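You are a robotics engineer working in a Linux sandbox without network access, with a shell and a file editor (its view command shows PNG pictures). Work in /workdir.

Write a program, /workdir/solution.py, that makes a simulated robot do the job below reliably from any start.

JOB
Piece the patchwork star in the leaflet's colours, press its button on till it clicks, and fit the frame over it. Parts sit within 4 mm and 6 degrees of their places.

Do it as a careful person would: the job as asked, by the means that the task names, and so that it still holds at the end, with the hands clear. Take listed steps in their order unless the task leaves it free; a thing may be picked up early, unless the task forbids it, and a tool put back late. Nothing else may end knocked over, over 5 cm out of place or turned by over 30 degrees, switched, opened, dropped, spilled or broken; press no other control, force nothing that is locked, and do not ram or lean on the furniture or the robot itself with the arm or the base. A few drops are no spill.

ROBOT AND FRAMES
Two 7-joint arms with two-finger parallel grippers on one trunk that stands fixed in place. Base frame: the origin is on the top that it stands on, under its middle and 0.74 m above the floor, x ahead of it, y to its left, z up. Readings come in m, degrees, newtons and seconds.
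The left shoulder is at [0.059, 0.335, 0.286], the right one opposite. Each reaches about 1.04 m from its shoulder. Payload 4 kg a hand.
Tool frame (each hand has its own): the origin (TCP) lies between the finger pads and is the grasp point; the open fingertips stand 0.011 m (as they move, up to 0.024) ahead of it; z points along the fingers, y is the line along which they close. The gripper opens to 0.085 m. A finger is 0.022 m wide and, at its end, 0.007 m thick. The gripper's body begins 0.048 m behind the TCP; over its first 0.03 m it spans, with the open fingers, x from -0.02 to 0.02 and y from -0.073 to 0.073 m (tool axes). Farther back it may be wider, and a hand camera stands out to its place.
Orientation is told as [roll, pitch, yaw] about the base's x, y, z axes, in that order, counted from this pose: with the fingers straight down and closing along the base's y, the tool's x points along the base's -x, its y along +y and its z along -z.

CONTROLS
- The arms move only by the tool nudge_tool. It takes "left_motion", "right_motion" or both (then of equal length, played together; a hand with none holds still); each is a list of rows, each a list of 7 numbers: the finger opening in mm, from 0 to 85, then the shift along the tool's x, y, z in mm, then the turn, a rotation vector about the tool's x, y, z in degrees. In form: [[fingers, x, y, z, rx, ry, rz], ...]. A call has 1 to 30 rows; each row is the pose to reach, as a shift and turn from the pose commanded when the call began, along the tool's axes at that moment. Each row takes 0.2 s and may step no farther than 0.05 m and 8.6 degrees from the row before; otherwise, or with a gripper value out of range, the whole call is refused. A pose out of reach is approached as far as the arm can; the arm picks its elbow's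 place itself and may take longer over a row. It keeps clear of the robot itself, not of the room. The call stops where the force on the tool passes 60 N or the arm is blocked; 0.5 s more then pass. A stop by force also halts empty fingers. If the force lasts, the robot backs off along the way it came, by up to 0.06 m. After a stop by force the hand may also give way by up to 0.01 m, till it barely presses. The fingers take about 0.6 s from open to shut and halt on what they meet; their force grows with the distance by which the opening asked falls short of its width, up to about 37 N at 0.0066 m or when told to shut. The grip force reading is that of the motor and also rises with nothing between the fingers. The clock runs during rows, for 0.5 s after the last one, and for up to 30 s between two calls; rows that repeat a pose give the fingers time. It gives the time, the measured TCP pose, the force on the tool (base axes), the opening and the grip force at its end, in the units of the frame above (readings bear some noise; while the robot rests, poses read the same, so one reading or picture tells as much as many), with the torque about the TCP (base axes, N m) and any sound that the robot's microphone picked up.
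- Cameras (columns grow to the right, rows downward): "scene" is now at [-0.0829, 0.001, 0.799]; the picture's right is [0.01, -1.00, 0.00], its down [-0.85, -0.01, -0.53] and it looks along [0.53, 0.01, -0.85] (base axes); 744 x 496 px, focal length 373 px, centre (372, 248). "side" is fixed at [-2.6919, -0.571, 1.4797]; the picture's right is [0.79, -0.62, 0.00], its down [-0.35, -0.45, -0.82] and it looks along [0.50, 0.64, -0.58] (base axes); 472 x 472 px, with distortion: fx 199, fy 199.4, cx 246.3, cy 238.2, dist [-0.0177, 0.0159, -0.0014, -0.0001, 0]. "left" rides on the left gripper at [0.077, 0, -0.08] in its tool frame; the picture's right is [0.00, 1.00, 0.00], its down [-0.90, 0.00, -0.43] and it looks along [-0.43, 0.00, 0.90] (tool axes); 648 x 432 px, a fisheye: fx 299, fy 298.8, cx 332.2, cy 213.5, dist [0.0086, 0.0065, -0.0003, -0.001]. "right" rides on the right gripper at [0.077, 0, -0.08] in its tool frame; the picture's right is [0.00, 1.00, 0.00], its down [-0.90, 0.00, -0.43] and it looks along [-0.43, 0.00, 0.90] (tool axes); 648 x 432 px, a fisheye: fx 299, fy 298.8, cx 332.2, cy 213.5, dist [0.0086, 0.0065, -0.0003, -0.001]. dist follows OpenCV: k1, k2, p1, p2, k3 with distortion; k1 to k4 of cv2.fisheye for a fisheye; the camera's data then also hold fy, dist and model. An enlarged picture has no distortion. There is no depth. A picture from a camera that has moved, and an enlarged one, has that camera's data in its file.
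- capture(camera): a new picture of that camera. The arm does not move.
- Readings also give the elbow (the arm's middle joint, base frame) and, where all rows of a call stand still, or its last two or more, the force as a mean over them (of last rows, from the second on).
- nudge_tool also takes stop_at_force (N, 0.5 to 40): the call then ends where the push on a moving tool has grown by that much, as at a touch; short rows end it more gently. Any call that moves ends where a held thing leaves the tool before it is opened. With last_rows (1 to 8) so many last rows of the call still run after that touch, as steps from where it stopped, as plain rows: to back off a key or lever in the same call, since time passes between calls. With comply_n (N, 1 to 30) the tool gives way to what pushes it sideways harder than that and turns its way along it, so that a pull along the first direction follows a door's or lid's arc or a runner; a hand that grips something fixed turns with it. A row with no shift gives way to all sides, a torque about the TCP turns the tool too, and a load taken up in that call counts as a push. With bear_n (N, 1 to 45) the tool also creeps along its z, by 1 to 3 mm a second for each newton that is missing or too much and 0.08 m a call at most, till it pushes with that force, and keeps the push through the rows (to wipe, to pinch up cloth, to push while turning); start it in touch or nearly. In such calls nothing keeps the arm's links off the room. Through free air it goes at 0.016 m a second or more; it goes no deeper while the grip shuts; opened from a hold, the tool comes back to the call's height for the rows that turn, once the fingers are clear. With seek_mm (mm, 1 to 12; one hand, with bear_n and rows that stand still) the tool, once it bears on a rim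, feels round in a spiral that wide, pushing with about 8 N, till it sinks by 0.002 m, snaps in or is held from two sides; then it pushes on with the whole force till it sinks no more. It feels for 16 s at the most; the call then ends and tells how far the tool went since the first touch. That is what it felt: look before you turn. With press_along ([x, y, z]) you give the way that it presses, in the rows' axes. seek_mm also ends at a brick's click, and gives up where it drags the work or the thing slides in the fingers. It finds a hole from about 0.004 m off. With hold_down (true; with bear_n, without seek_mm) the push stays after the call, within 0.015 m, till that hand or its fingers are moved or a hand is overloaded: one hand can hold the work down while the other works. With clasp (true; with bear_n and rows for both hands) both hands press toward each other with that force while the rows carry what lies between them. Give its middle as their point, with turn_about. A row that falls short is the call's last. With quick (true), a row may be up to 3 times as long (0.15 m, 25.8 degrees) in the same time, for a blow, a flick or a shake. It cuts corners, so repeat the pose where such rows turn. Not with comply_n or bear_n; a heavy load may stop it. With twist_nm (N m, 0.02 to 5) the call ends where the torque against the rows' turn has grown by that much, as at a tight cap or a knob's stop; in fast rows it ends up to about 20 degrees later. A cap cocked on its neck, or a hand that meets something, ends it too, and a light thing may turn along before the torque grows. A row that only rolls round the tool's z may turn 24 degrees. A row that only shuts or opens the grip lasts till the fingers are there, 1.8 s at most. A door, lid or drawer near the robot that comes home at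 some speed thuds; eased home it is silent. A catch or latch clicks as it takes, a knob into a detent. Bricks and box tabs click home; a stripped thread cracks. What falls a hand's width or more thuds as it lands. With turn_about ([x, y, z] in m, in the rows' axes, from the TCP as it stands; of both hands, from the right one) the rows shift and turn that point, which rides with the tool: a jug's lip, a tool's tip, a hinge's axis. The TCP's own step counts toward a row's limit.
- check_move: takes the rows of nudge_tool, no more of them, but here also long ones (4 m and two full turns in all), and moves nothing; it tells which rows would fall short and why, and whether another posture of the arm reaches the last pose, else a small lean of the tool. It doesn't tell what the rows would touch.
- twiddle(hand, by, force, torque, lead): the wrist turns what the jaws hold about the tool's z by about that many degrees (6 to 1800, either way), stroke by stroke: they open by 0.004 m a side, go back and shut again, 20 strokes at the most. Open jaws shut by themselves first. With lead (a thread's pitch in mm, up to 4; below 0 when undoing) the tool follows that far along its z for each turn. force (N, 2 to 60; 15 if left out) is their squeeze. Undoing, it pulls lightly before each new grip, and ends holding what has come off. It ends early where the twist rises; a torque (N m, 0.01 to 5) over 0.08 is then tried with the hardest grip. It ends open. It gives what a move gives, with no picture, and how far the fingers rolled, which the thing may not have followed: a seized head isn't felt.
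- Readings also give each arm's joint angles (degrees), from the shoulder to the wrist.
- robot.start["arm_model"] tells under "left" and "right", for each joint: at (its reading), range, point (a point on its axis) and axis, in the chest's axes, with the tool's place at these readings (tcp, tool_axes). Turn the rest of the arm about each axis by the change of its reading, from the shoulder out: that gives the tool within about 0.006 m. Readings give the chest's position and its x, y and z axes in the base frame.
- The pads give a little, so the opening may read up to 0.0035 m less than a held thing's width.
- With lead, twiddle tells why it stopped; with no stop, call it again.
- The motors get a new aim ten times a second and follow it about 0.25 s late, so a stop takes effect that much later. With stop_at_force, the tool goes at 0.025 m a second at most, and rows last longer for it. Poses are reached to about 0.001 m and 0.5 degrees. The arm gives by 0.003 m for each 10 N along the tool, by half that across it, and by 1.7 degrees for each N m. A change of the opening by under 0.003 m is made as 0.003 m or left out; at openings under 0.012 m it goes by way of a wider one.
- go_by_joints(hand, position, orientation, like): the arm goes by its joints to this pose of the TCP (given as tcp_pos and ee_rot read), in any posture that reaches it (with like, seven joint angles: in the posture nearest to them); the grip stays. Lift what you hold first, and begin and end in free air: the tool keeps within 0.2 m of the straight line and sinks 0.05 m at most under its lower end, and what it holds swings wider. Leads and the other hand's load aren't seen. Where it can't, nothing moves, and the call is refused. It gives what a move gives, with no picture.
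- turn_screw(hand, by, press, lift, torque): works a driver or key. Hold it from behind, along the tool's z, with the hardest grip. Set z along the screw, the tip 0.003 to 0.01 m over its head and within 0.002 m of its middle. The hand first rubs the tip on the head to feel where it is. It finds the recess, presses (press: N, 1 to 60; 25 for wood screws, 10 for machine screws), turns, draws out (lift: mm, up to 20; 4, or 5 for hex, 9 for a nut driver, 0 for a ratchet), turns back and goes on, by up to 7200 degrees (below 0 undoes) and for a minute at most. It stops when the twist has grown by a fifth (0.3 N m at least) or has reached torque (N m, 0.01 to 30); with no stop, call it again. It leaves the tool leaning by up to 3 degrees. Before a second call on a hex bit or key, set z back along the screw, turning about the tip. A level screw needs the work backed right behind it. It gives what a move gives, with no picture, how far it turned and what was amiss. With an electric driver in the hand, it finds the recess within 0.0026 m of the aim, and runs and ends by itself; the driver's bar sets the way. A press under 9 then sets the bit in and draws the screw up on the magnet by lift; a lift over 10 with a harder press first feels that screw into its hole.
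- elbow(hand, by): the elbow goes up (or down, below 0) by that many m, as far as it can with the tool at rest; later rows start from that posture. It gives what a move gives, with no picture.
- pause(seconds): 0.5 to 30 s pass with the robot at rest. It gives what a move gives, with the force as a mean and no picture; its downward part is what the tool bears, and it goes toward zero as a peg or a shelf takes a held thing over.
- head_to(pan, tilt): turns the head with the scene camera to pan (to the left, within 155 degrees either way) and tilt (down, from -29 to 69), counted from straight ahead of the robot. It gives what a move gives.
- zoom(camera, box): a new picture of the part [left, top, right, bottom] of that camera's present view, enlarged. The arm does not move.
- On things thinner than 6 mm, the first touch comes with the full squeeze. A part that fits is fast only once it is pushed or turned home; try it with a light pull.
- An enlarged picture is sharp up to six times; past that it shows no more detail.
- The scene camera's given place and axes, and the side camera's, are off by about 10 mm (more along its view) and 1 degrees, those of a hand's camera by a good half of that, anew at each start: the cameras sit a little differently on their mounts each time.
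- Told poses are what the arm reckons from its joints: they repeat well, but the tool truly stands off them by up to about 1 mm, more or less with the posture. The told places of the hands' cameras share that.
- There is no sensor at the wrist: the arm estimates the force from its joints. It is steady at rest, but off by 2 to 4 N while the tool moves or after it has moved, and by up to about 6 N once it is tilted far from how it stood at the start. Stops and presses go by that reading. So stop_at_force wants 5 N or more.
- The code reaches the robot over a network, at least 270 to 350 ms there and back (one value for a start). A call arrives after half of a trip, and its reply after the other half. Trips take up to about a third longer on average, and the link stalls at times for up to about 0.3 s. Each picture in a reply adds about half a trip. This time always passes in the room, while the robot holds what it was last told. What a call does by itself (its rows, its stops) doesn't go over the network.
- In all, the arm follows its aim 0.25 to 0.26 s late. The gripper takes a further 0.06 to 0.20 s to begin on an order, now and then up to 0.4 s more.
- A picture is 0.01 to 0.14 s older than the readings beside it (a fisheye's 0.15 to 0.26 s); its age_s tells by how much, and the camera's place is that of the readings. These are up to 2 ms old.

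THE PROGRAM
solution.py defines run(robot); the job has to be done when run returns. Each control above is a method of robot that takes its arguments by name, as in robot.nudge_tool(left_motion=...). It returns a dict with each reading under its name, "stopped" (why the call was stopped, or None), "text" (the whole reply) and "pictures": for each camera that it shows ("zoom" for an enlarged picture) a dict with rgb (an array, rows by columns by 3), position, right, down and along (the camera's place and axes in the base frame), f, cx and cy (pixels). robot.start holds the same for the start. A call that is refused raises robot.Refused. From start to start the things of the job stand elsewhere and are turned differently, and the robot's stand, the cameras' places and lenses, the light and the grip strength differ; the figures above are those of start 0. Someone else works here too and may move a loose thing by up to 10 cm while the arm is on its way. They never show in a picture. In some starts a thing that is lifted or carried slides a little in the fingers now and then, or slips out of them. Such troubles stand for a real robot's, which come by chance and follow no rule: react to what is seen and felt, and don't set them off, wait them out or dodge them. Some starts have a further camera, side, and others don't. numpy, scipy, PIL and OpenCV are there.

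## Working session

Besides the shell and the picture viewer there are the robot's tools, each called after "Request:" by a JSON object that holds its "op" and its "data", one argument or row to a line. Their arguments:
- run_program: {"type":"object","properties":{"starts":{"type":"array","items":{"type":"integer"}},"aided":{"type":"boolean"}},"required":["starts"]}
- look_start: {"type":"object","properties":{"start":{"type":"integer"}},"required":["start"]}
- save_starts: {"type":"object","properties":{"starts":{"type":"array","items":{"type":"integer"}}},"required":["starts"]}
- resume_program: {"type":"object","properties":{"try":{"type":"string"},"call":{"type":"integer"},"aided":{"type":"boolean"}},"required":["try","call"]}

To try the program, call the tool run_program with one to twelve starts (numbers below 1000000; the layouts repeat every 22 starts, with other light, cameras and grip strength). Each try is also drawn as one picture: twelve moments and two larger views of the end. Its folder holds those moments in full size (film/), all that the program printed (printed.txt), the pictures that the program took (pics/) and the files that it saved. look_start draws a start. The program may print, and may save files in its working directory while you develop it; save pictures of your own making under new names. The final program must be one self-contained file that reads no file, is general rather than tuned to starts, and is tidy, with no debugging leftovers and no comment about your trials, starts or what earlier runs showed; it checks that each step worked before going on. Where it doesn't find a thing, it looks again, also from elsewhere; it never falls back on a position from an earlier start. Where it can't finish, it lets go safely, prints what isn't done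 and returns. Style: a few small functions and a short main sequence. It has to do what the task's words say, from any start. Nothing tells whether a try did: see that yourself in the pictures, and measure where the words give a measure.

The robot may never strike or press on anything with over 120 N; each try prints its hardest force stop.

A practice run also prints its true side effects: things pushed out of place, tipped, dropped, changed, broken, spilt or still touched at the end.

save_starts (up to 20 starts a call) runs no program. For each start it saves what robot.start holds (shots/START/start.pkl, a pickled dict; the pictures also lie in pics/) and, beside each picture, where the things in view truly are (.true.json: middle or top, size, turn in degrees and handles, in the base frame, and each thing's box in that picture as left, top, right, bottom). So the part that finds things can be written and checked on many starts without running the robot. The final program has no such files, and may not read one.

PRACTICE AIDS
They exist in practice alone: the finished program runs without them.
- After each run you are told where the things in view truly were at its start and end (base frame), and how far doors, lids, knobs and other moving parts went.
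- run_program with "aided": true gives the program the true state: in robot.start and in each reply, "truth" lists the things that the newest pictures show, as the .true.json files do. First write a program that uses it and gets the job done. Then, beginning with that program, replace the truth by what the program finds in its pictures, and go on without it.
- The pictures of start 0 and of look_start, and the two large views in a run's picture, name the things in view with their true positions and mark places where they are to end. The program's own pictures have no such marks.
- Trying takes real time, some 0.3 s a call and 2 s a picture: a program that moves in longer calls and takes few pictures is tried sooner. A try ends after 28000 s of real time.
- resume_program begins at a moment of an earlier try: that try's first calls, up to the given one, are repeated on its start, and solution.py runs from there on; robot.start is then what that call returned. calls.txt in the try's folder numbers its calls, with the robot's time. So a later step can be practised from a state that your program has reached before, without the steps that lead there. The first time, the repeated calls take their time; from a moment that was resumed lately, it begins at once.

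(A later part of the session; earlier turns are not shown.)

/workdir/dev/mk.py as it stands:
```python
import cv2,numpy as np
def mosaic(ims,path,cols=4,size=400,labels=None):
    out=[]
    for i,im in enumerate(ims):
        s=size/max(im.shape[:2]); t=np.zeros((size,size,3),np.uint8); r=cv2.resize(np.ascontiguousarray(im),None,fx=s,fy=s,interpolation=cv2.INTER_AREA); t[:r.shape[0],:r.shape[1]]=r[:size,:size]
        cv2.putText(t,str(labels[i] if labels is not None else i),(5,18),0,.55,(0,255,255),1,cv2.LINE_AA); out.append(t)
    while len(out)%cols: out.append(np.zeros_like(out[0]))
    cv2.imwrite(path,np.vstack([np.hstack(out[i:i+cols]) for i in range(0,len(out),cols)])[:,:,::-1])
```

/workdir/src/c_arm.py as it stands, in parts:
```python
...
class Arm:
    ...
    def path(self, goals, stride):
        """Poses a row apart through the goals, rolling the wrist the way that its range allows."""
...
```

```bash
cd /workdir; cat src/b_vision.py
```

```text
# ---------------------------------------------------------------- pictures

# colour: the ranges of its hue, saturation and value
COLOURS = {"red": ((-12, 18), (0.43, 1), (0.4, 1)), "orange": ((19, 62), (0.25, 1), (0.5, 1)),
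           "green": ((75, 165), (0.17, 1), (0.35, 1)), "blue": ((190, 250), (0.2, 1), (0.33, 1)),
           "pink": ((-45, 24), (0.08, 0.47), (0.55, 1)), "cream": ((30, 100), (0, 0.42), (0.55, 1)),
           "brass": ((25, 62), (0.3, 1), (0.42, 1)), "brown": ((5, 36), (0.25, 1), (0.12, 0.9)),
           "wooden": ((18, 60), (0.25, 1), (0.25, 1)), "mat": ((-90, 270), (0, 0.3), (0.03, 0.55))}


class View:
    """An undistorted picture and the pose of the camera that took it."""

    def __init__(self, picture, correction=np.eye(4)):
        axes = Rotation.from_matrix(np.c_[picture["right"], picture["down"], picture["along"]]).as_matrix()
        self.pose = pose_of(1000 * np.array(picture["position"]), axes) @ correction
        self.eye = self.pose[:3, 3]
        self.rgb = np.float32(picture["rgb"])
        self.focal, self.centre = picture["f"], np.array([picture["cx"], picture["cy"]]) - 0.5

    def project(self, points):
        local = apply(inv(self.pose), points)
        return local[..., :2] / np.maximum(local[..., 2:], 1e-3) * self.focal + self.centre

    def shows(self, pixels, border=4):
        return ((pixels > border) & (pixels < np.array(self.rgb.shape[1::-1]) - 1 - border)).all(-1)

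    def sample(self, pixels, border=cv2.BORDER_REPLICATE):
        return cv2.remap(self.rgb, np.float32(np.clip(pixels, -9, 9999)), None, cv2.INTER_LINEAR, borderMode=border)


def has_colour(rgb, colour):
    hue, saturation, value = np.moveaxis(cv2.cvtColor(np.float32(rgb) / 255, cv2.COLOR_RGB2HSV), -1, 0)
    channels = (hue + 90) % 360 - 90, saturation, np.minimum(value, 1)
    inside = np.all([(low <= c) & (c <= high) for c, (low, high) in zip(channels, COLOURS[colour])], axis=0)
    glare = (value > 0.92) & (saturation < 0.3 if colour == "brass" else saturation < 0.1)
    return inside | glare if colour in ("pink", "cream", "brass") else inside


def outline_score(filling, ground, shape, yaw, cell):
    """At each place, up to 1: how well the one mask fills the shape's outline and the other surrounds it."""
    half = int((norm(corners(shape.sides), axis=1).max() + 20) / cell)

    def filled(inset):
        outline = corners(shape.sides, inset) @ pose(rz=yaw)[:2, :2].T / cell + half
        return cv2.fillConvexPoly(np.zeros((2 * half + 1,) * 2, np.float32), np.int32(outline * 16), 1, shift=4)

    inside, around = filled(cell / 2), filled(-8 - cell) - filled(-2)
    if shape is FRAME:
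        inside, around = inside - filled(27), around + filled(40) - filled(50)
    return sum(cv2.filter2D(np.float32(mask), -1, area / area.sum(), borderType=cv2.BORDER_CONSTANT)
               for mask, area in ((filling, inside), (ground, around))) - 1


def spot(view, shape, colour, middle, radius, least=0.5, on_mat=True):
    """Rough poses, best first, of things of this shape and colour that stand about as high as the middle."""
    cell = 4.0 if shape in (TRAY, FRAME) else 1.5
    steps = np.arange(-radius, radius, cell)
    x, y = np.meshgrid(middle[0] + steps, middle[1] + steps)
    above = view.sample(view.project(np.dstack([x, y, np.full_like(x, middle[2] + shape.height - 3)])),
                        cv2.BORDER_CONSTANT)
    above = cv2.GaussianBlur(above, (0, 0), 1.5 / cell)
    filling = has_colour(above, colour)
    ground = has_colour(above, "mat") if on_mat else ~filling
    yaws = np.arange(0, shape.symmetry, 5)
    scores = np.array([outline_score(filling, ground, shape, yaw, cell) for yaw in yaws])
    best, found = scores.max(0), []
    while best.max() > least and len(found) < 12:
        i, j = np.unravel_index(best.argmax(), best.shape)
        found.append(Thing(shape, pose(x[i, j], y[i, j], middle[2], rz=yaws[scores[:, i, j].argmax()]), colour))
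        best[np.hypot(x - x[i, j], y - y[i, j]) < 1.5 * min(distance for _, distance in shape.sides)] = 0
    return found


def visible_edges(view, thing, others):
    """The ends, in the thing's own frame, of those of its edges that should show in the view."""
    ends = np.array(thing.shape.ends)
    facing = np.einsum("nfk,nk->nf", thing.shape.faces, apply(inv(thing.pose), view.eye) - ends[:, 0]) > 0
    pixels = view.project(apply(thing.pose, ends))
    drawn = (facing.sum(1) == 1) | (facing.all(1) & thing.shape.creases)
    ends = ends[drawn & view.shows(pixels).all(1) & (norm(pixels[:, 1] - pixels[:, 0], axis=1) > 1.5)]
    middles = apply(thing.pose, ends.mean(1))
    hidden = thing.hides(middles, view.eye, -0.05)
    for other in others:
        hidden |= other.hides(middles, view.eye, 0.3)
    return ends[~hidden]


def picture_edges(view, pixels, normals, reach, keep=6):
    """Across each stretch of pixels: the offsets of the strongest colour steps, and their weights from 0 to 1."""
    offsets = np.arange(-reach - 2, reach + 2.1, 0.5)
    along = np.linspace(pixels[:, 0], pixels[:, 1], 14, axis=1)[:, 1:-1]
    grid = along[:, :, None] + offsets[:, None] * normals[:, None, None]
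    colours = view.sample(grid.reshape(-1, len(offsets), 2)).reshape(*grid.shape[:3], 3).mean(1)
    step = norm(np.sqrt(colours[:, 4:] + 10) - np.sqrt(colours[:, :-4] + 10), axis=2)
    before, here, after = step[:, :-2], step[:, 1:-1], step[:, 2:]
    peaks = here * (here >= cv2.dilate(step, np.ones((1, 7)))[:, 1:-1])
    exact = offsets[3:-3] + 0.25 * np.clip((after - before) / np.maximum(2 * here - before - after, 1e-6), -1, 1)
    order = np.argsort(-peaks, axis=1)[:, :keep]
    strength = np.take_along_axis(peaks, order, 1) ** 2
    return np.take_along_axis(exact, order, 1), strength / (strength + 0.1 + 0.1 * strength[:, :1])


def best_shift(slopes, offsets, weights):
    """The shift, each part from -1 to 1, that lays the most model edges on picture edges; and their share."""
    def agreement(shifts, width):
        misses = np.float32(shifts @ slopes.T)[..., None] - np.float32(offsets)
        return np.float32(weights) / (1 + (misses / np.float32(width)) ** 2)

    random, rows = np.random.default_rng(0), np.arange(len(slopes))
    shifts = random.uniform(-1, 1, (2000, 6)) * random.uniform(0.2, 1, (2000, 1))
    for width in np.geomspace(max(norm(slopes, axis=1).mean() / 4, 1.0), 0.7, 7):
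        scores = agreement(shifts, width).max(2).mean(1) - 0.01 * (shifts ** 2).sum(1)
        elite = shifts[np.argsort(-scores)[:40]]
        scatter = np.linalg.cholesky(inv(slopes.T @ slopes * 3 / (len(slopes) * width ** 2) + 12 * np.eye(6)))
        shifts = np.r_[elite, np.clip(elite.repeat(20, 0) + random.normal(size=(800, 6)) @ scatter.T, -1.2, 1.2)]
    shift = elite[0]
    for _ in range(8):
        match = agreement(shift, 0.8)
        weighted = slopes.T * match.max(1) ** 2
        shift = np.linalg.solve(weighted @ slopes + np.eye(6), weighted @ offsets[rows, match.argmax(1)])
    return shift, agreement(shift, 1.2).max(1).mean()


def fit(view, thing, spread, others=(), passes=(1.0, 0.3)):
    """The thing's pose as its edges show it, and the share of the edges that were found.

    The spread tells how far to search: three shifts and three turns, in the thing's own axes.
    """
    where, support = thing.pose, 0.0
    for share in passes:
        ends, span = visible_edges(view, thing.at(where), others), share * np.array(spread, float)
        if len(ends) < 8:
            return where, 0.0
        pixels, middles = view.project(apply(where, ends)), ends.mean(1)
        normals = (pixels[:, 1] - pixels[:, 0]) @ [[0, -1], [1, 0]]
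        normals /= norm(normals, axis=1, keepdims=True)
        moved = np.array([view.project(apply(where @ pose(*step), middles)) for step in np.diag(span / 100)])
        slopes = 100 * ((moved - view.project(apply(where, middles))) * normals).sum(2).T
        reach = int(np.clip(1.2 * norm(slopes, axis=1).max(), 6, 160))
        shift, support = best_shift(slopes, *picture_edges(view, pixels, normals, reach))
        where = where @ pose(*shift * span)
    return where, support


def star_in_panel(view, window):
    """The diamonds' colours in a drawing of the framed star, given the corners of the frame's window, or None."""
    def colours(mapping, points):
        cloud = np.array(points)[:, None] + list(product((-6, -3, 0, 3, 6), repeat=2))
        return view.sample(cv2.perspectiveTransform(np.float32(cloud), mapping)).mean(1)

    mappings = [cv2.getPerspectiveTransform(np.float32(corners(regular(4, 82))), np.roll(window, turn, axis=0))
                for turn in range(4)]
    upright = min(mappings, key=lambda mapping: colours(mapping, [(-75, -120), (75, -120)]).sum())
    seen = {shape: colours(upright, [place[:2, 3] for place in places])[None] for shape, places in PLACES.items()}
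    gain = np.array([225, 210, 175]) / seen[SQUARE].mean((0, 1))
    names = ("red", "blue", "orange", "green")
    matches = np.array([has_colour(seen[DIAMOND] * gain, name)[0] for name in names])
    if (matches.sum(1) == 2).all() and (matches.sum(0) == 1).all() and np.ptp(seen[SQUARE] * gain, axis=1).max() < 70:
        return [names[i] for i in matches.argmax(0)]
    return None


def star_in_leaflet(view):
    """The diamonds' colours, in the order of their places, from the largest framed star in the view, or None."""
    light = cv2.morphologyEx(cv2.GaussianBlur(view.rgb.max(2), (0, 0), 1), cv2.MORPH_CLOSE, np.ones((5, 5)))
    windows = []
    for level in range(50, 170, 10):
        outlines, _ = cv2.findContours(np.uint8(light > level), cv2.RETR_LIST, cv2.CHAIN_APPROX_SIMPLE)
        for hull in (cv2.convexHull(outline, clockwise=True) for outline in outlines if cv2.contourArea(outline) > 900):
            window = np.float32(cv2.approxPolyDP(hull, 0.03 * cv2.arcLength(hull, True), True)[:, 0])
            if len(window) == 4 and view.shows(window).all():
                windows.append(window)
    readings = [(cv2.contourArea(window), star_in_panel(view, window)) for window in windows]
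    stars = [star for _, star in readings if star]
    return max(stars, key=lambda star: sum(area for area, other in readings if other == star), default=None)
```

```bash
cd /workdir; cat src/c_arm.py; cat dev/footer.py; cat dev/dbg.py; cat dev/x1.py
```

```text
# ---------------------------------------------------------------- arms

DOWNWARD = np.diag([-1.0, 1.0, -1.0, 1.0])  # the tool's axes at zero roll, pitch and yaw
OPEN = 85.0


class Trouble(Exception):
    """A step that did not work."""


def tool_pose(position, yaw, lean=0.0):
    """The fingers point down, leaning about their closing line, and the camera looks toward the yaw."""
    return pose(*position, rz=yaw) @ pose(ry=lean) @ DOWNWARD


class Arm:
    """One arm with its gripper and its camera."""

    def __init__(self, robot, side):
        self.robot, self.side, self.opening = robot, side, OPEN
        self.read(robot.start)
        model, self.lens = robot.start["arm_model"][side], robot.start["pictures"][side]
        joints = 1000 * np.array([*model["point"][1::2], model["tcp"]])
        self.shoulder = joints[0] + 1000 * np.array(robot.start["chest position"])
        self.upper_arm, self.forearm, self.hand = norm(np.diff(joints, axis=0), axis=1)
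        self.told_mount = self.mount = pose(77, 0, -80, ry=-25.5) @ pose(rz=90)

    def read(self, reply):
        turn = Rotation.from_euler("xyz", reply[f"{self.side}_ee_rot"], degrees=True).as_matrix()
        self.pose = pose_of(1000 * np.array(reply[f"{self.side}_tcp_pos"]), turn) @ DOWNWARD
        self.gap = 1000 * reply[f"{self.side}_finger_gap"]
        self.joints = reply[f"{self.side}_joint angles"]
        self.force = np.array(reply[f"{self.side}_force"])
        return reply

    def strain(self, tool):
        """How near to its limits the arm stands at this pose, with the elbow up: over 1 is out of reach."""
        reach = tool[:3, 3] - self.hand * tool[:3, 2] - self.shoulder
        span, longest = norm(reach), self.upper_arm + self.forearm - 18
        if not 290 < span < longest:
            return np.inf
        hinge = np.r_[direction(heading(reach) + 90), 0]
        drop = np.arccos((span ** 2 + self.forearm ** 2 - self.upper_arm ** 2) / (2 * span * self.forearm))
        forearm = Rotation.from_rotvec(drop * hinge).apply(reach / span)
        bend = np.degrees(np.arccos(forearm @ tool[:3, 2]))
        wrist = np.cross(forearm, tool[:3, 2])
        roll = np.degrees(np.arctan2(wrist @ tool[:3, 0], -wrist @ tool[:3, 1]))
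        return max((span / longest) ** 3, abs(bend - 65) / 47, abs(roll) / 160, 1.3 - wrist @ hinge / norm(wrist))

    def winding(self, tool):
        """The tool's yaw from the arm's own direction, from 0 to 360; the wrist cannot roll through 0."""
        return (heading(tool[:3, 1]) - 90 - heading(tool[:3, 3] - self.shoulder)) % 360

    def path(self, goals, stride):
        """Poses a row apart through the goals, rolling the wrist the way that its range allows."""
        here, poses = self.pose, []
        wound = self.winding(here) + 360 * round((180 - self.joints[6] - self.winding(here)) / 360)
        for goal in goals:
            swing = (heading(goal[:3, 3] - self.shoulder) - heading(here[:3, 3] - self.shoulder) + 180) % 360 - 180
            roll = (heading(goal[:3, 1]) - heading(here[:3, 1]) + 180) % 360 - 180
            if abs(roll - swing) > 10:
                roll = self.winding(goal) - wound + swing
            shift, lean = goal[:3, 3] - here[:3, 3], turn_of(inv(pose(rz=roll) @ here) @ goal)
            count = int(max(norm(shift) / stride, (abs(roll) + norm(lean)) / 8.3)) + 1
            for share in np.arange(1, count + 1) / count:
                axes = pose(rz=share * roll) @ here @ pose(0, 0, 0, *share * lean)
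                poses.append(pose_of(here[:3, 3] + share * shift, axes[:3, :3]))
            here, wound = goal, wound + roll - swing
        return poses

    def move(self, *goals, opening=None, stride=45.0, rest=1, **options):
        """Goes through the goals and rests at the last; gives the last reply, which tells of any stop."""
        self.opening = self.opening if opening is None else float(np.clip(opening, 0, OPEN))
        poses, base = self.path(goals or [self.pose], stride), self.pose
        poses += poses[-1:] * rest
        while poses:
            rows = [[self.opening, *step[:3, 3].tolist(), *turn_of(step).tolist()] for step in inv(base) @ poses[:21]]
            reply = self.read(self.robot.nudge_tool(**{f"{self.side}_motion": rows}, **options))
            base, poses = poses[len(rows) - 1], [] if reply["stopped"] else poses[len(rows):]
        return reply

    def look(self, point, radius):
        """An enlarged picture of what lies within the radius of the point."""
        ray = apply(inv(self.pose @ self.mount), point)
        off_axis = np.arctan2(norm(ray[:2]), ray[2]) * direction(heading(ray))
        middle = self.lens["f"] * off_axis + [self.lens["cx"], self.lens["cy"]]
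        half, size = np.clip(self.lens["f"] * np.arctan(radius / norm(ray)), 50, 200), self.lens["rgb"].shape[1::-1]
        middle = np.clip(middle, half, np.subtract(size, half))
        box = [int(edge) for edge in (*(middle - half), *(middle + half))]
        view = View(self.robot.zoom(camera=self.side, box=box)["pictures"]["zoom"], inv(self.told_mount) @ self.mount)
        self.pose = view.pose @ inv(self.mount)
        return view

    def fingers(self):
        return Thing(fingers(self.gap), self.pose)

    def calibrate(self):
        """Finds how the camera truly sits on the hand, from where it sees the finger pads."""
        view = self.look(self.pose[:3, 3], 62)
        seen, support = fit(view, self.fingers(), (20, 16, 20, 2, 2, 2), passes=(1, 0.5, 0.25, 0.25))
        if support > 0.6:
            self.mount = inv(seen) @ view.pose
        return support > 0.6


import pickle as _pickle, traceback as _tb, time as _time
class _Rec:
    def __init__(s, robot):
        s._r=robot; s.start=robot.start; s.Refused=robot.Refused; s.log=[]; s.t=0
    def __getattr__(s, name):
        def call(**kw):
            r=getattr(s._r,name)(**kw)
            e=dict(r); e['pictures']={k:{**p,'rgb':cv2.imencode('.png',p['rgb'],[cv2.IMWRITE_PNG_COMPRESSION,1])[1]} for k,p in r['pictures'].items()}
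            s.log.append((name,kw,e)); n=len(s.log)
            side=kw.get('hand') or ('left' if 'left_motion' in kw else 'right')
            if side+'_tcp_pos' in r:
                extra=[l for l in r['text'].split('\n') if not l.startswith(('time','left','right','chest','head'))]
                rows=kw.get(side+'_motion',[[0]])
                print(f"  #{n} t{r['time']} {name[:5]} {side[0]} n{len(rows)} g{rows[-1][0]:.0f}",np.round(np.array(r[side+'_tcp_pos'])*1000,1).tolist(),r[side+'_ee_rot'],'F',r[side+'_force'],'gap',round(r[side+'_finger_gap']*1000,1),'q',np.int32(r[side+'_joint angles']).tolist(),*extra)
            return r
        return call
_fit=fit
def fit(view,thing,spread,*a,**k):
    T,s=_fit(view,thing,spread,*a,**k); d=inv(thing.pose)@T
    print(f"  #{len(_REC.log)} fit {thing} s={s:.2f}",np.round(T[:3,3],1).tolist(),f"yaw {heading(T[:3,0]):.1f} tilt {tilt_of(T):.1f} d",np.round(np.r_[d[:3,3],turn_of(d)],1).tolist())
    return T,s
_run=run
def run(robot):
    global _REC
    _REC=_Rec(robot); t0=_time.time()
    try: _run(_REC)
    except Exception: print(_tb.format_exc())
    if not hasattr(robot,'replay'): _pickle.dump((dict(robot.start),_REC.log),open('log.pkl','wb'))
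    print('real',round(_time.time()-t0),'cpu',round(_time.process_time())); print('\n'*1600)
import sys,json,glob,pickle,time,os
sys.path.insert(0,'/workdir/dev')
from mk import mosaic
for _f in sorted(glob.glob('/workdir/src/[a-z]_*.py')): exec(compile(open(_f).read(),_f,'exec'))
np.set_printoptions(suppress=True,precision=2,linewidth=170)
def v6(T): return np.r_[T[:3,3],turn_of(T)]
def overlay(view,things,others=(),im=None,col=(0,255,0)):
    im=np.uint8(view.rgb).copy() if im is None else im
    for t in things:
        for e in view.project(apply(t.pose,visible_edges(view,t,[o for o in others if o is not t]))):
            a,b=e[0]*.7+e[1]*.3,e[0]*.3+e[1]*.7
            cv2.line(im,tuple(np.int32(a*16).tolist()),tuple(np.int32(b*16).tolist()),col,1,cv2.LINE_AA,4)
    return im

def run(robot):
    arms=[Arm(robot,'left'),Arm(robot,'right')]
    for a in arms:
        print(np.round(inv(a.pose)@View(a.lens).pose-a.told_mount,4)[:3].tolist())
        a.calibrate(); print('mount',a.side,np.round(a.mount[:3,3]-a.told_mount[:3,3],2),np.round(turn_of(inv(a.told_mount)@a.mount),2))
    tr=spot(View(robot.start['pictures']['scene']),TRAY,'wooden',(450,0,20),600,0.35); print([t.pose[:3,3] for t in tr])
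    tray=tr[0]; L=arms[0]
    def viewpoint(a,p,h):
        c=[tool_pose([*(p[:2]+(77-0.2*(h+80))*direction(y)),p[2]+h],y) for y in range(0,360,15)]
        return min(c,key=lambda t:max(a.strain(t),.6)+abs(a.winding(t)-90)/1000)
    L.move(viewpoint(L,tray.pose[:3,3],230))
    v=L.look(tray.pose[:3,3],240)
    t=spot(v,TRAY,'wooden',tray.pose[:3,3],220,.35)[0]
    res=[fit(v,t.at(t.pose@d),(8,8,8,.5,.5,4),[L.fingers()]) for d in (pose(),pose(y=-18.5,rz=180),pose(9,-9,rz=-90),pose(-9,-9,rz=90))]
    tray.pose=max(res,key=lambda r:r[1])[0]; yaw=heading(tray.pose[:3,0])
    L.move(tool_pose(apply(tray.pose,[60,20,220]),yaw+90,-15))
    v=L.look(apply(tray.pose,[80,270,50]),200); print('STAR',star_in_leaflet(v))
    L.move(tool_pose(apply(tray.pose,[0,-30,230]),yaw+90))
    for x in (-290,0,290):
        p=apply(tray.pose,[x,-30,-12]); v=L.look(p,200)
        for col,sh in PARTS.items(): print(col,[np.int32(apply(inv(tray.pose),t.pose[:3,3])[:2]).tolist() for t in spot(v,sh,col,p,260)])
    for a in (L,):
        goal=tool_pose(apply(tray.pose,[40,20,70]),yaw+30); a.move(goal); v=a.look(tray.pose[:3,3],200); fit(v,tray,(3,3,2,.4,.4,1.5),[a.fingers()])
        a.calibrate(); print('mount',a.side,np.round(a.mount[:3,3]-a.told_mount[:3,3],2),np.round(turn_of(inv(a.told_mount)@a.mount),2))
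        for dz in (0,0,0,-10,-10,-10,-25,-25):
            g=raised(goal,dz); a.move(g,stride=5); print('err',np.round(a.pose[:3,3]-g[:3,3],2),np.round(turn_of(inv(g)@a.pose),2))
```

```bash
cd /workdir; ls runs runs/007* start0/pics; cat dev/mk.py; cat dev/t1.py; cat dev/t2.py; cat dev/x2.py
```

```text
runs:
002_start1
004_start0
005_start0
006_start0
007_start18
007_start8
008_start3

runs/007_start18:
calls.txt
film
film.png
pics
printed.txt
solution.py

runs/007_start8:
calls.txt
film
film.png
pics
printed.txt
solution.py

start0/pics:
000_left.json
000_left.png
000_right.json
000_right.png
000_scene.json
000_scene.png
000_side.json
000_side.png
import cv2,numpy as np
def mosaic(ims,path,cols=4,size=400,labels=None):
    out=[]
    for i,im in enumerate(ims):
        s=size/max(im.shape[:2]); t=np.zeros((size,size,3),np.uint8); r=cv2.resize(np.ascontiguousarray(im),None,fx=s,fy=s,interpolation=cv2.INTER_AREA); t[:r.shape[0],:r.shape[1]]=r[:size,:size]
        cv2.putText(t,str(labels[i] if labels is not None else i),(5,18),0,.55,(0,255,255),1,cv2.LINE_AA); out.append(t)
    while len(out)%cols: out.append(np.zeros_like(out[0]))
    cv2.imwrite(path,np.vstack([np.hstack(out[i:i+cols]) for i in range(0,len(out),cols)])[:,:,::-1])
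from dbg import *
import geo
D=pickle.load(open('../runs/006_start0/data.pkl','rb'))
MOUNT=geo.MOUNT
for k in (1,6,11,16,20,23):
    v=View(D[k]); v.pose=MOUNT; v.eye=MOUNT[:3,3]; t=time.time()
    T,s=fit(v,Thing(fingers(D[k]['gap']*1000),np.eye(4)),(16,14,16,1.5,1.5,1.5),passes=(1,.5,.25,.25))
    m=inv(T)@MOUNT; print(k,round(s,2),m[:3,3]-MOUNT[:3,3],turn_of(inv(MOUNT)@m),round(time.time()-t,2))
    if k==1: C=inv(MOUNT)@m
for k in (0,1,5,6,10,11,15,16):
    v=View(D[k],C); F=Thing(fingers(85),v.pose@inv(MOUNT@C)); t=time.time()
    T,s=fit(v,Thing(TRAY,pose(482,85,23,rz=47)),(8,8,5,.5,.5,4),[F]); print(k,round(s,2),v6(T),round(time.time()-t,2))
for k,col,xy in [(k,'cream',(297,49)) for k in (26,27,28)]+[(k,'blue',(452,-125)) for k in (29,30,31)]+[(k,'brass',(615,-20)) for k in (32,33,34)]+[(k,'pink',(715,104)) for k in (35,36,37)]+[(k,'brown',(660,300)) for k in (41,44,47)]:
    v=View(D[k],C); F=Thing(fingers(85),v.pose@inv(MOUNT@C)); t=time.time()
    for th in spot(v,PARTS[col],col,(*xy,9),70 if k<40 else 200):
        T,s=fit(v,th,(4,4,1,0,0,6),[F]); print(k,col,v6(th.pose)[[0,1,5]],round(s,2),v6(T),round(time.time()-t,2))
err=[]
for s in range(40):
    if not os.path.exists(f'../shots/{s}/start.pkl'): continue
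    d=pickle.load(open(f'../shots/{s}/start.pkl','rb')); v=View(d['pictures']['scene'])
    err.append([np.int32(v6(t.pose)[[0,1,5]]).tolist() for t in spot(v,TRAY,'wooden',(450,0,20),600)])
print(err)
from dbg import *
err=[];cal=[]
for s in range(40):
    if not os.path.exists(f'../shots/{s}/start.pkl'): continue
    d=pickle.load(open(f'../shots/{s}/start.pkl','rb')); v=View(d['pictures']['scene'])
    err.append([np.int32(v6(t.pose)[[0,1]]).tolist() for t in spot(v,TRAY,'wooden',(450,0,20),600,.35)])
print(str(err).replace(' ',''))
for f in ('../runs/004_start0/pics/002_zoom','../runs/005_start0/pics/002_zoom'):
    c=json.load(open(f+'.json')); c['rgb']=cv2.imread(f+'.png')[:,:,::-1]; print(star_in_leaflet(View(c)))

def run(robot):
    a=Arm(robot,'left')
    goal=tool_pose([478,89,110],100); a.move(goal); aim=goal
    def go(tag,T,n=1,rest=1):
        nonlocal aim
        d=inv(aim)@T; v=np.r_[d[:3,3],turn_of(d)]
        rows=[[85,*(v*k/n).tolist()] for k in range(1,n+1)]; rows+=rows[-1:]*rest
        a.read(robot.nudge_tool(left_motion=rows)); aim=T
        print('E',tag,np.round(a.pose[:3,3]-T[:3,3],1).tolist(),np.round(turn_of(a.pose@inv(T)),1).tolist())
    for i in range(3): go('still',goal,1,3)
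    for i in range(1,9): go(f'x{.2*i:.1f}',pose(.2*i)@goal)
    g=aim
    for i in range(1,8): go(f'yaw{.1*i:.1f}',g@pose(rz=-.1*i))
    for i in range(4):
        go('up',goal,1,1); go('dn10',raised(goal,-10),2,1); go('dn20',raised(goal,-20),2,1)
    for i in range(2):
        go('up',goal,1,1); go('slow10',raised(goal,-10),10,0); go('still',aim,1,0); go('still',aim,1,5)
    go('up',goal)
    for i in range(1,8): go(f'z{2*i}',raised(goal,-2*i),1,0)
```

View /workdir/start0/pics/000_scene.png

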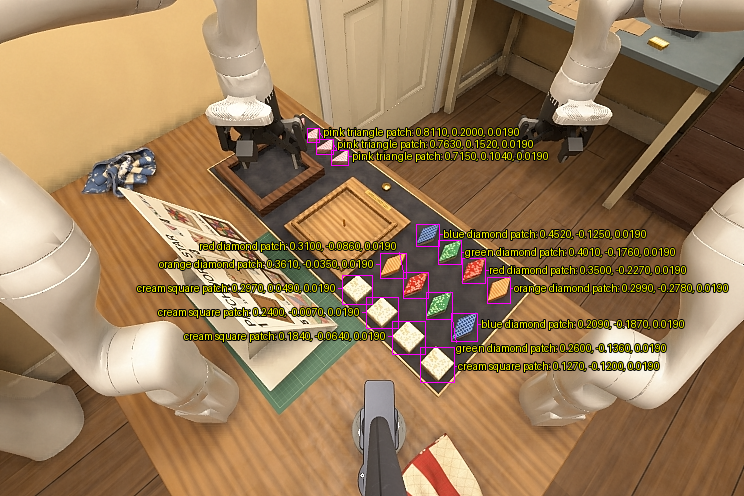

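```bash
cd /workdir; ls runs/007_start8/pics runs/007_start8 runs/006_start0; cd dev; cat > /tmp/m.py <<'E'
import sys,glob,cv2
sys.path.insert(0,'/workdir/dev')
from mk import mosaic
fs=sorted(glob.glob('/workdir/runs/007_start8/pics/*zoom.png'))[:8]+sorted(glob.glob('/workdir/runs/007_start18/pics/*zoom.png'))[2:6]
mosaic([cv2.imread(f)[:,:,::-1] for f in fs],'/workdir/tmp/m.png',4,380)
E
python3 /tmp/m.py
```

```text
runs/006_start0:
calls.txt
data.pkl
film
film.png
pics
printed.txt
solution.py

runs/007_start8:
calls.txt
film
film.png
pics
printed.txt
solution.py

runs/007_start8/pics:
000_left.json
000_left.png
000_right.json
000_right.png
000_scene.json
000_scene.png
000_side.json
000_side.png
001_zoom.json
001_zoom.png
002_zoom.json
002_zoom.png
004_zoom.json
004_zoom.png
009_zoom.json
009_zoom.png
011_zoom.json
011_zoom.png
012_zoom.json
012_zoom.png
014_zoom.json
014_zoom.png
017_zoom.json
017_zoom.png
018_zoom.json
018_zoom.png
```

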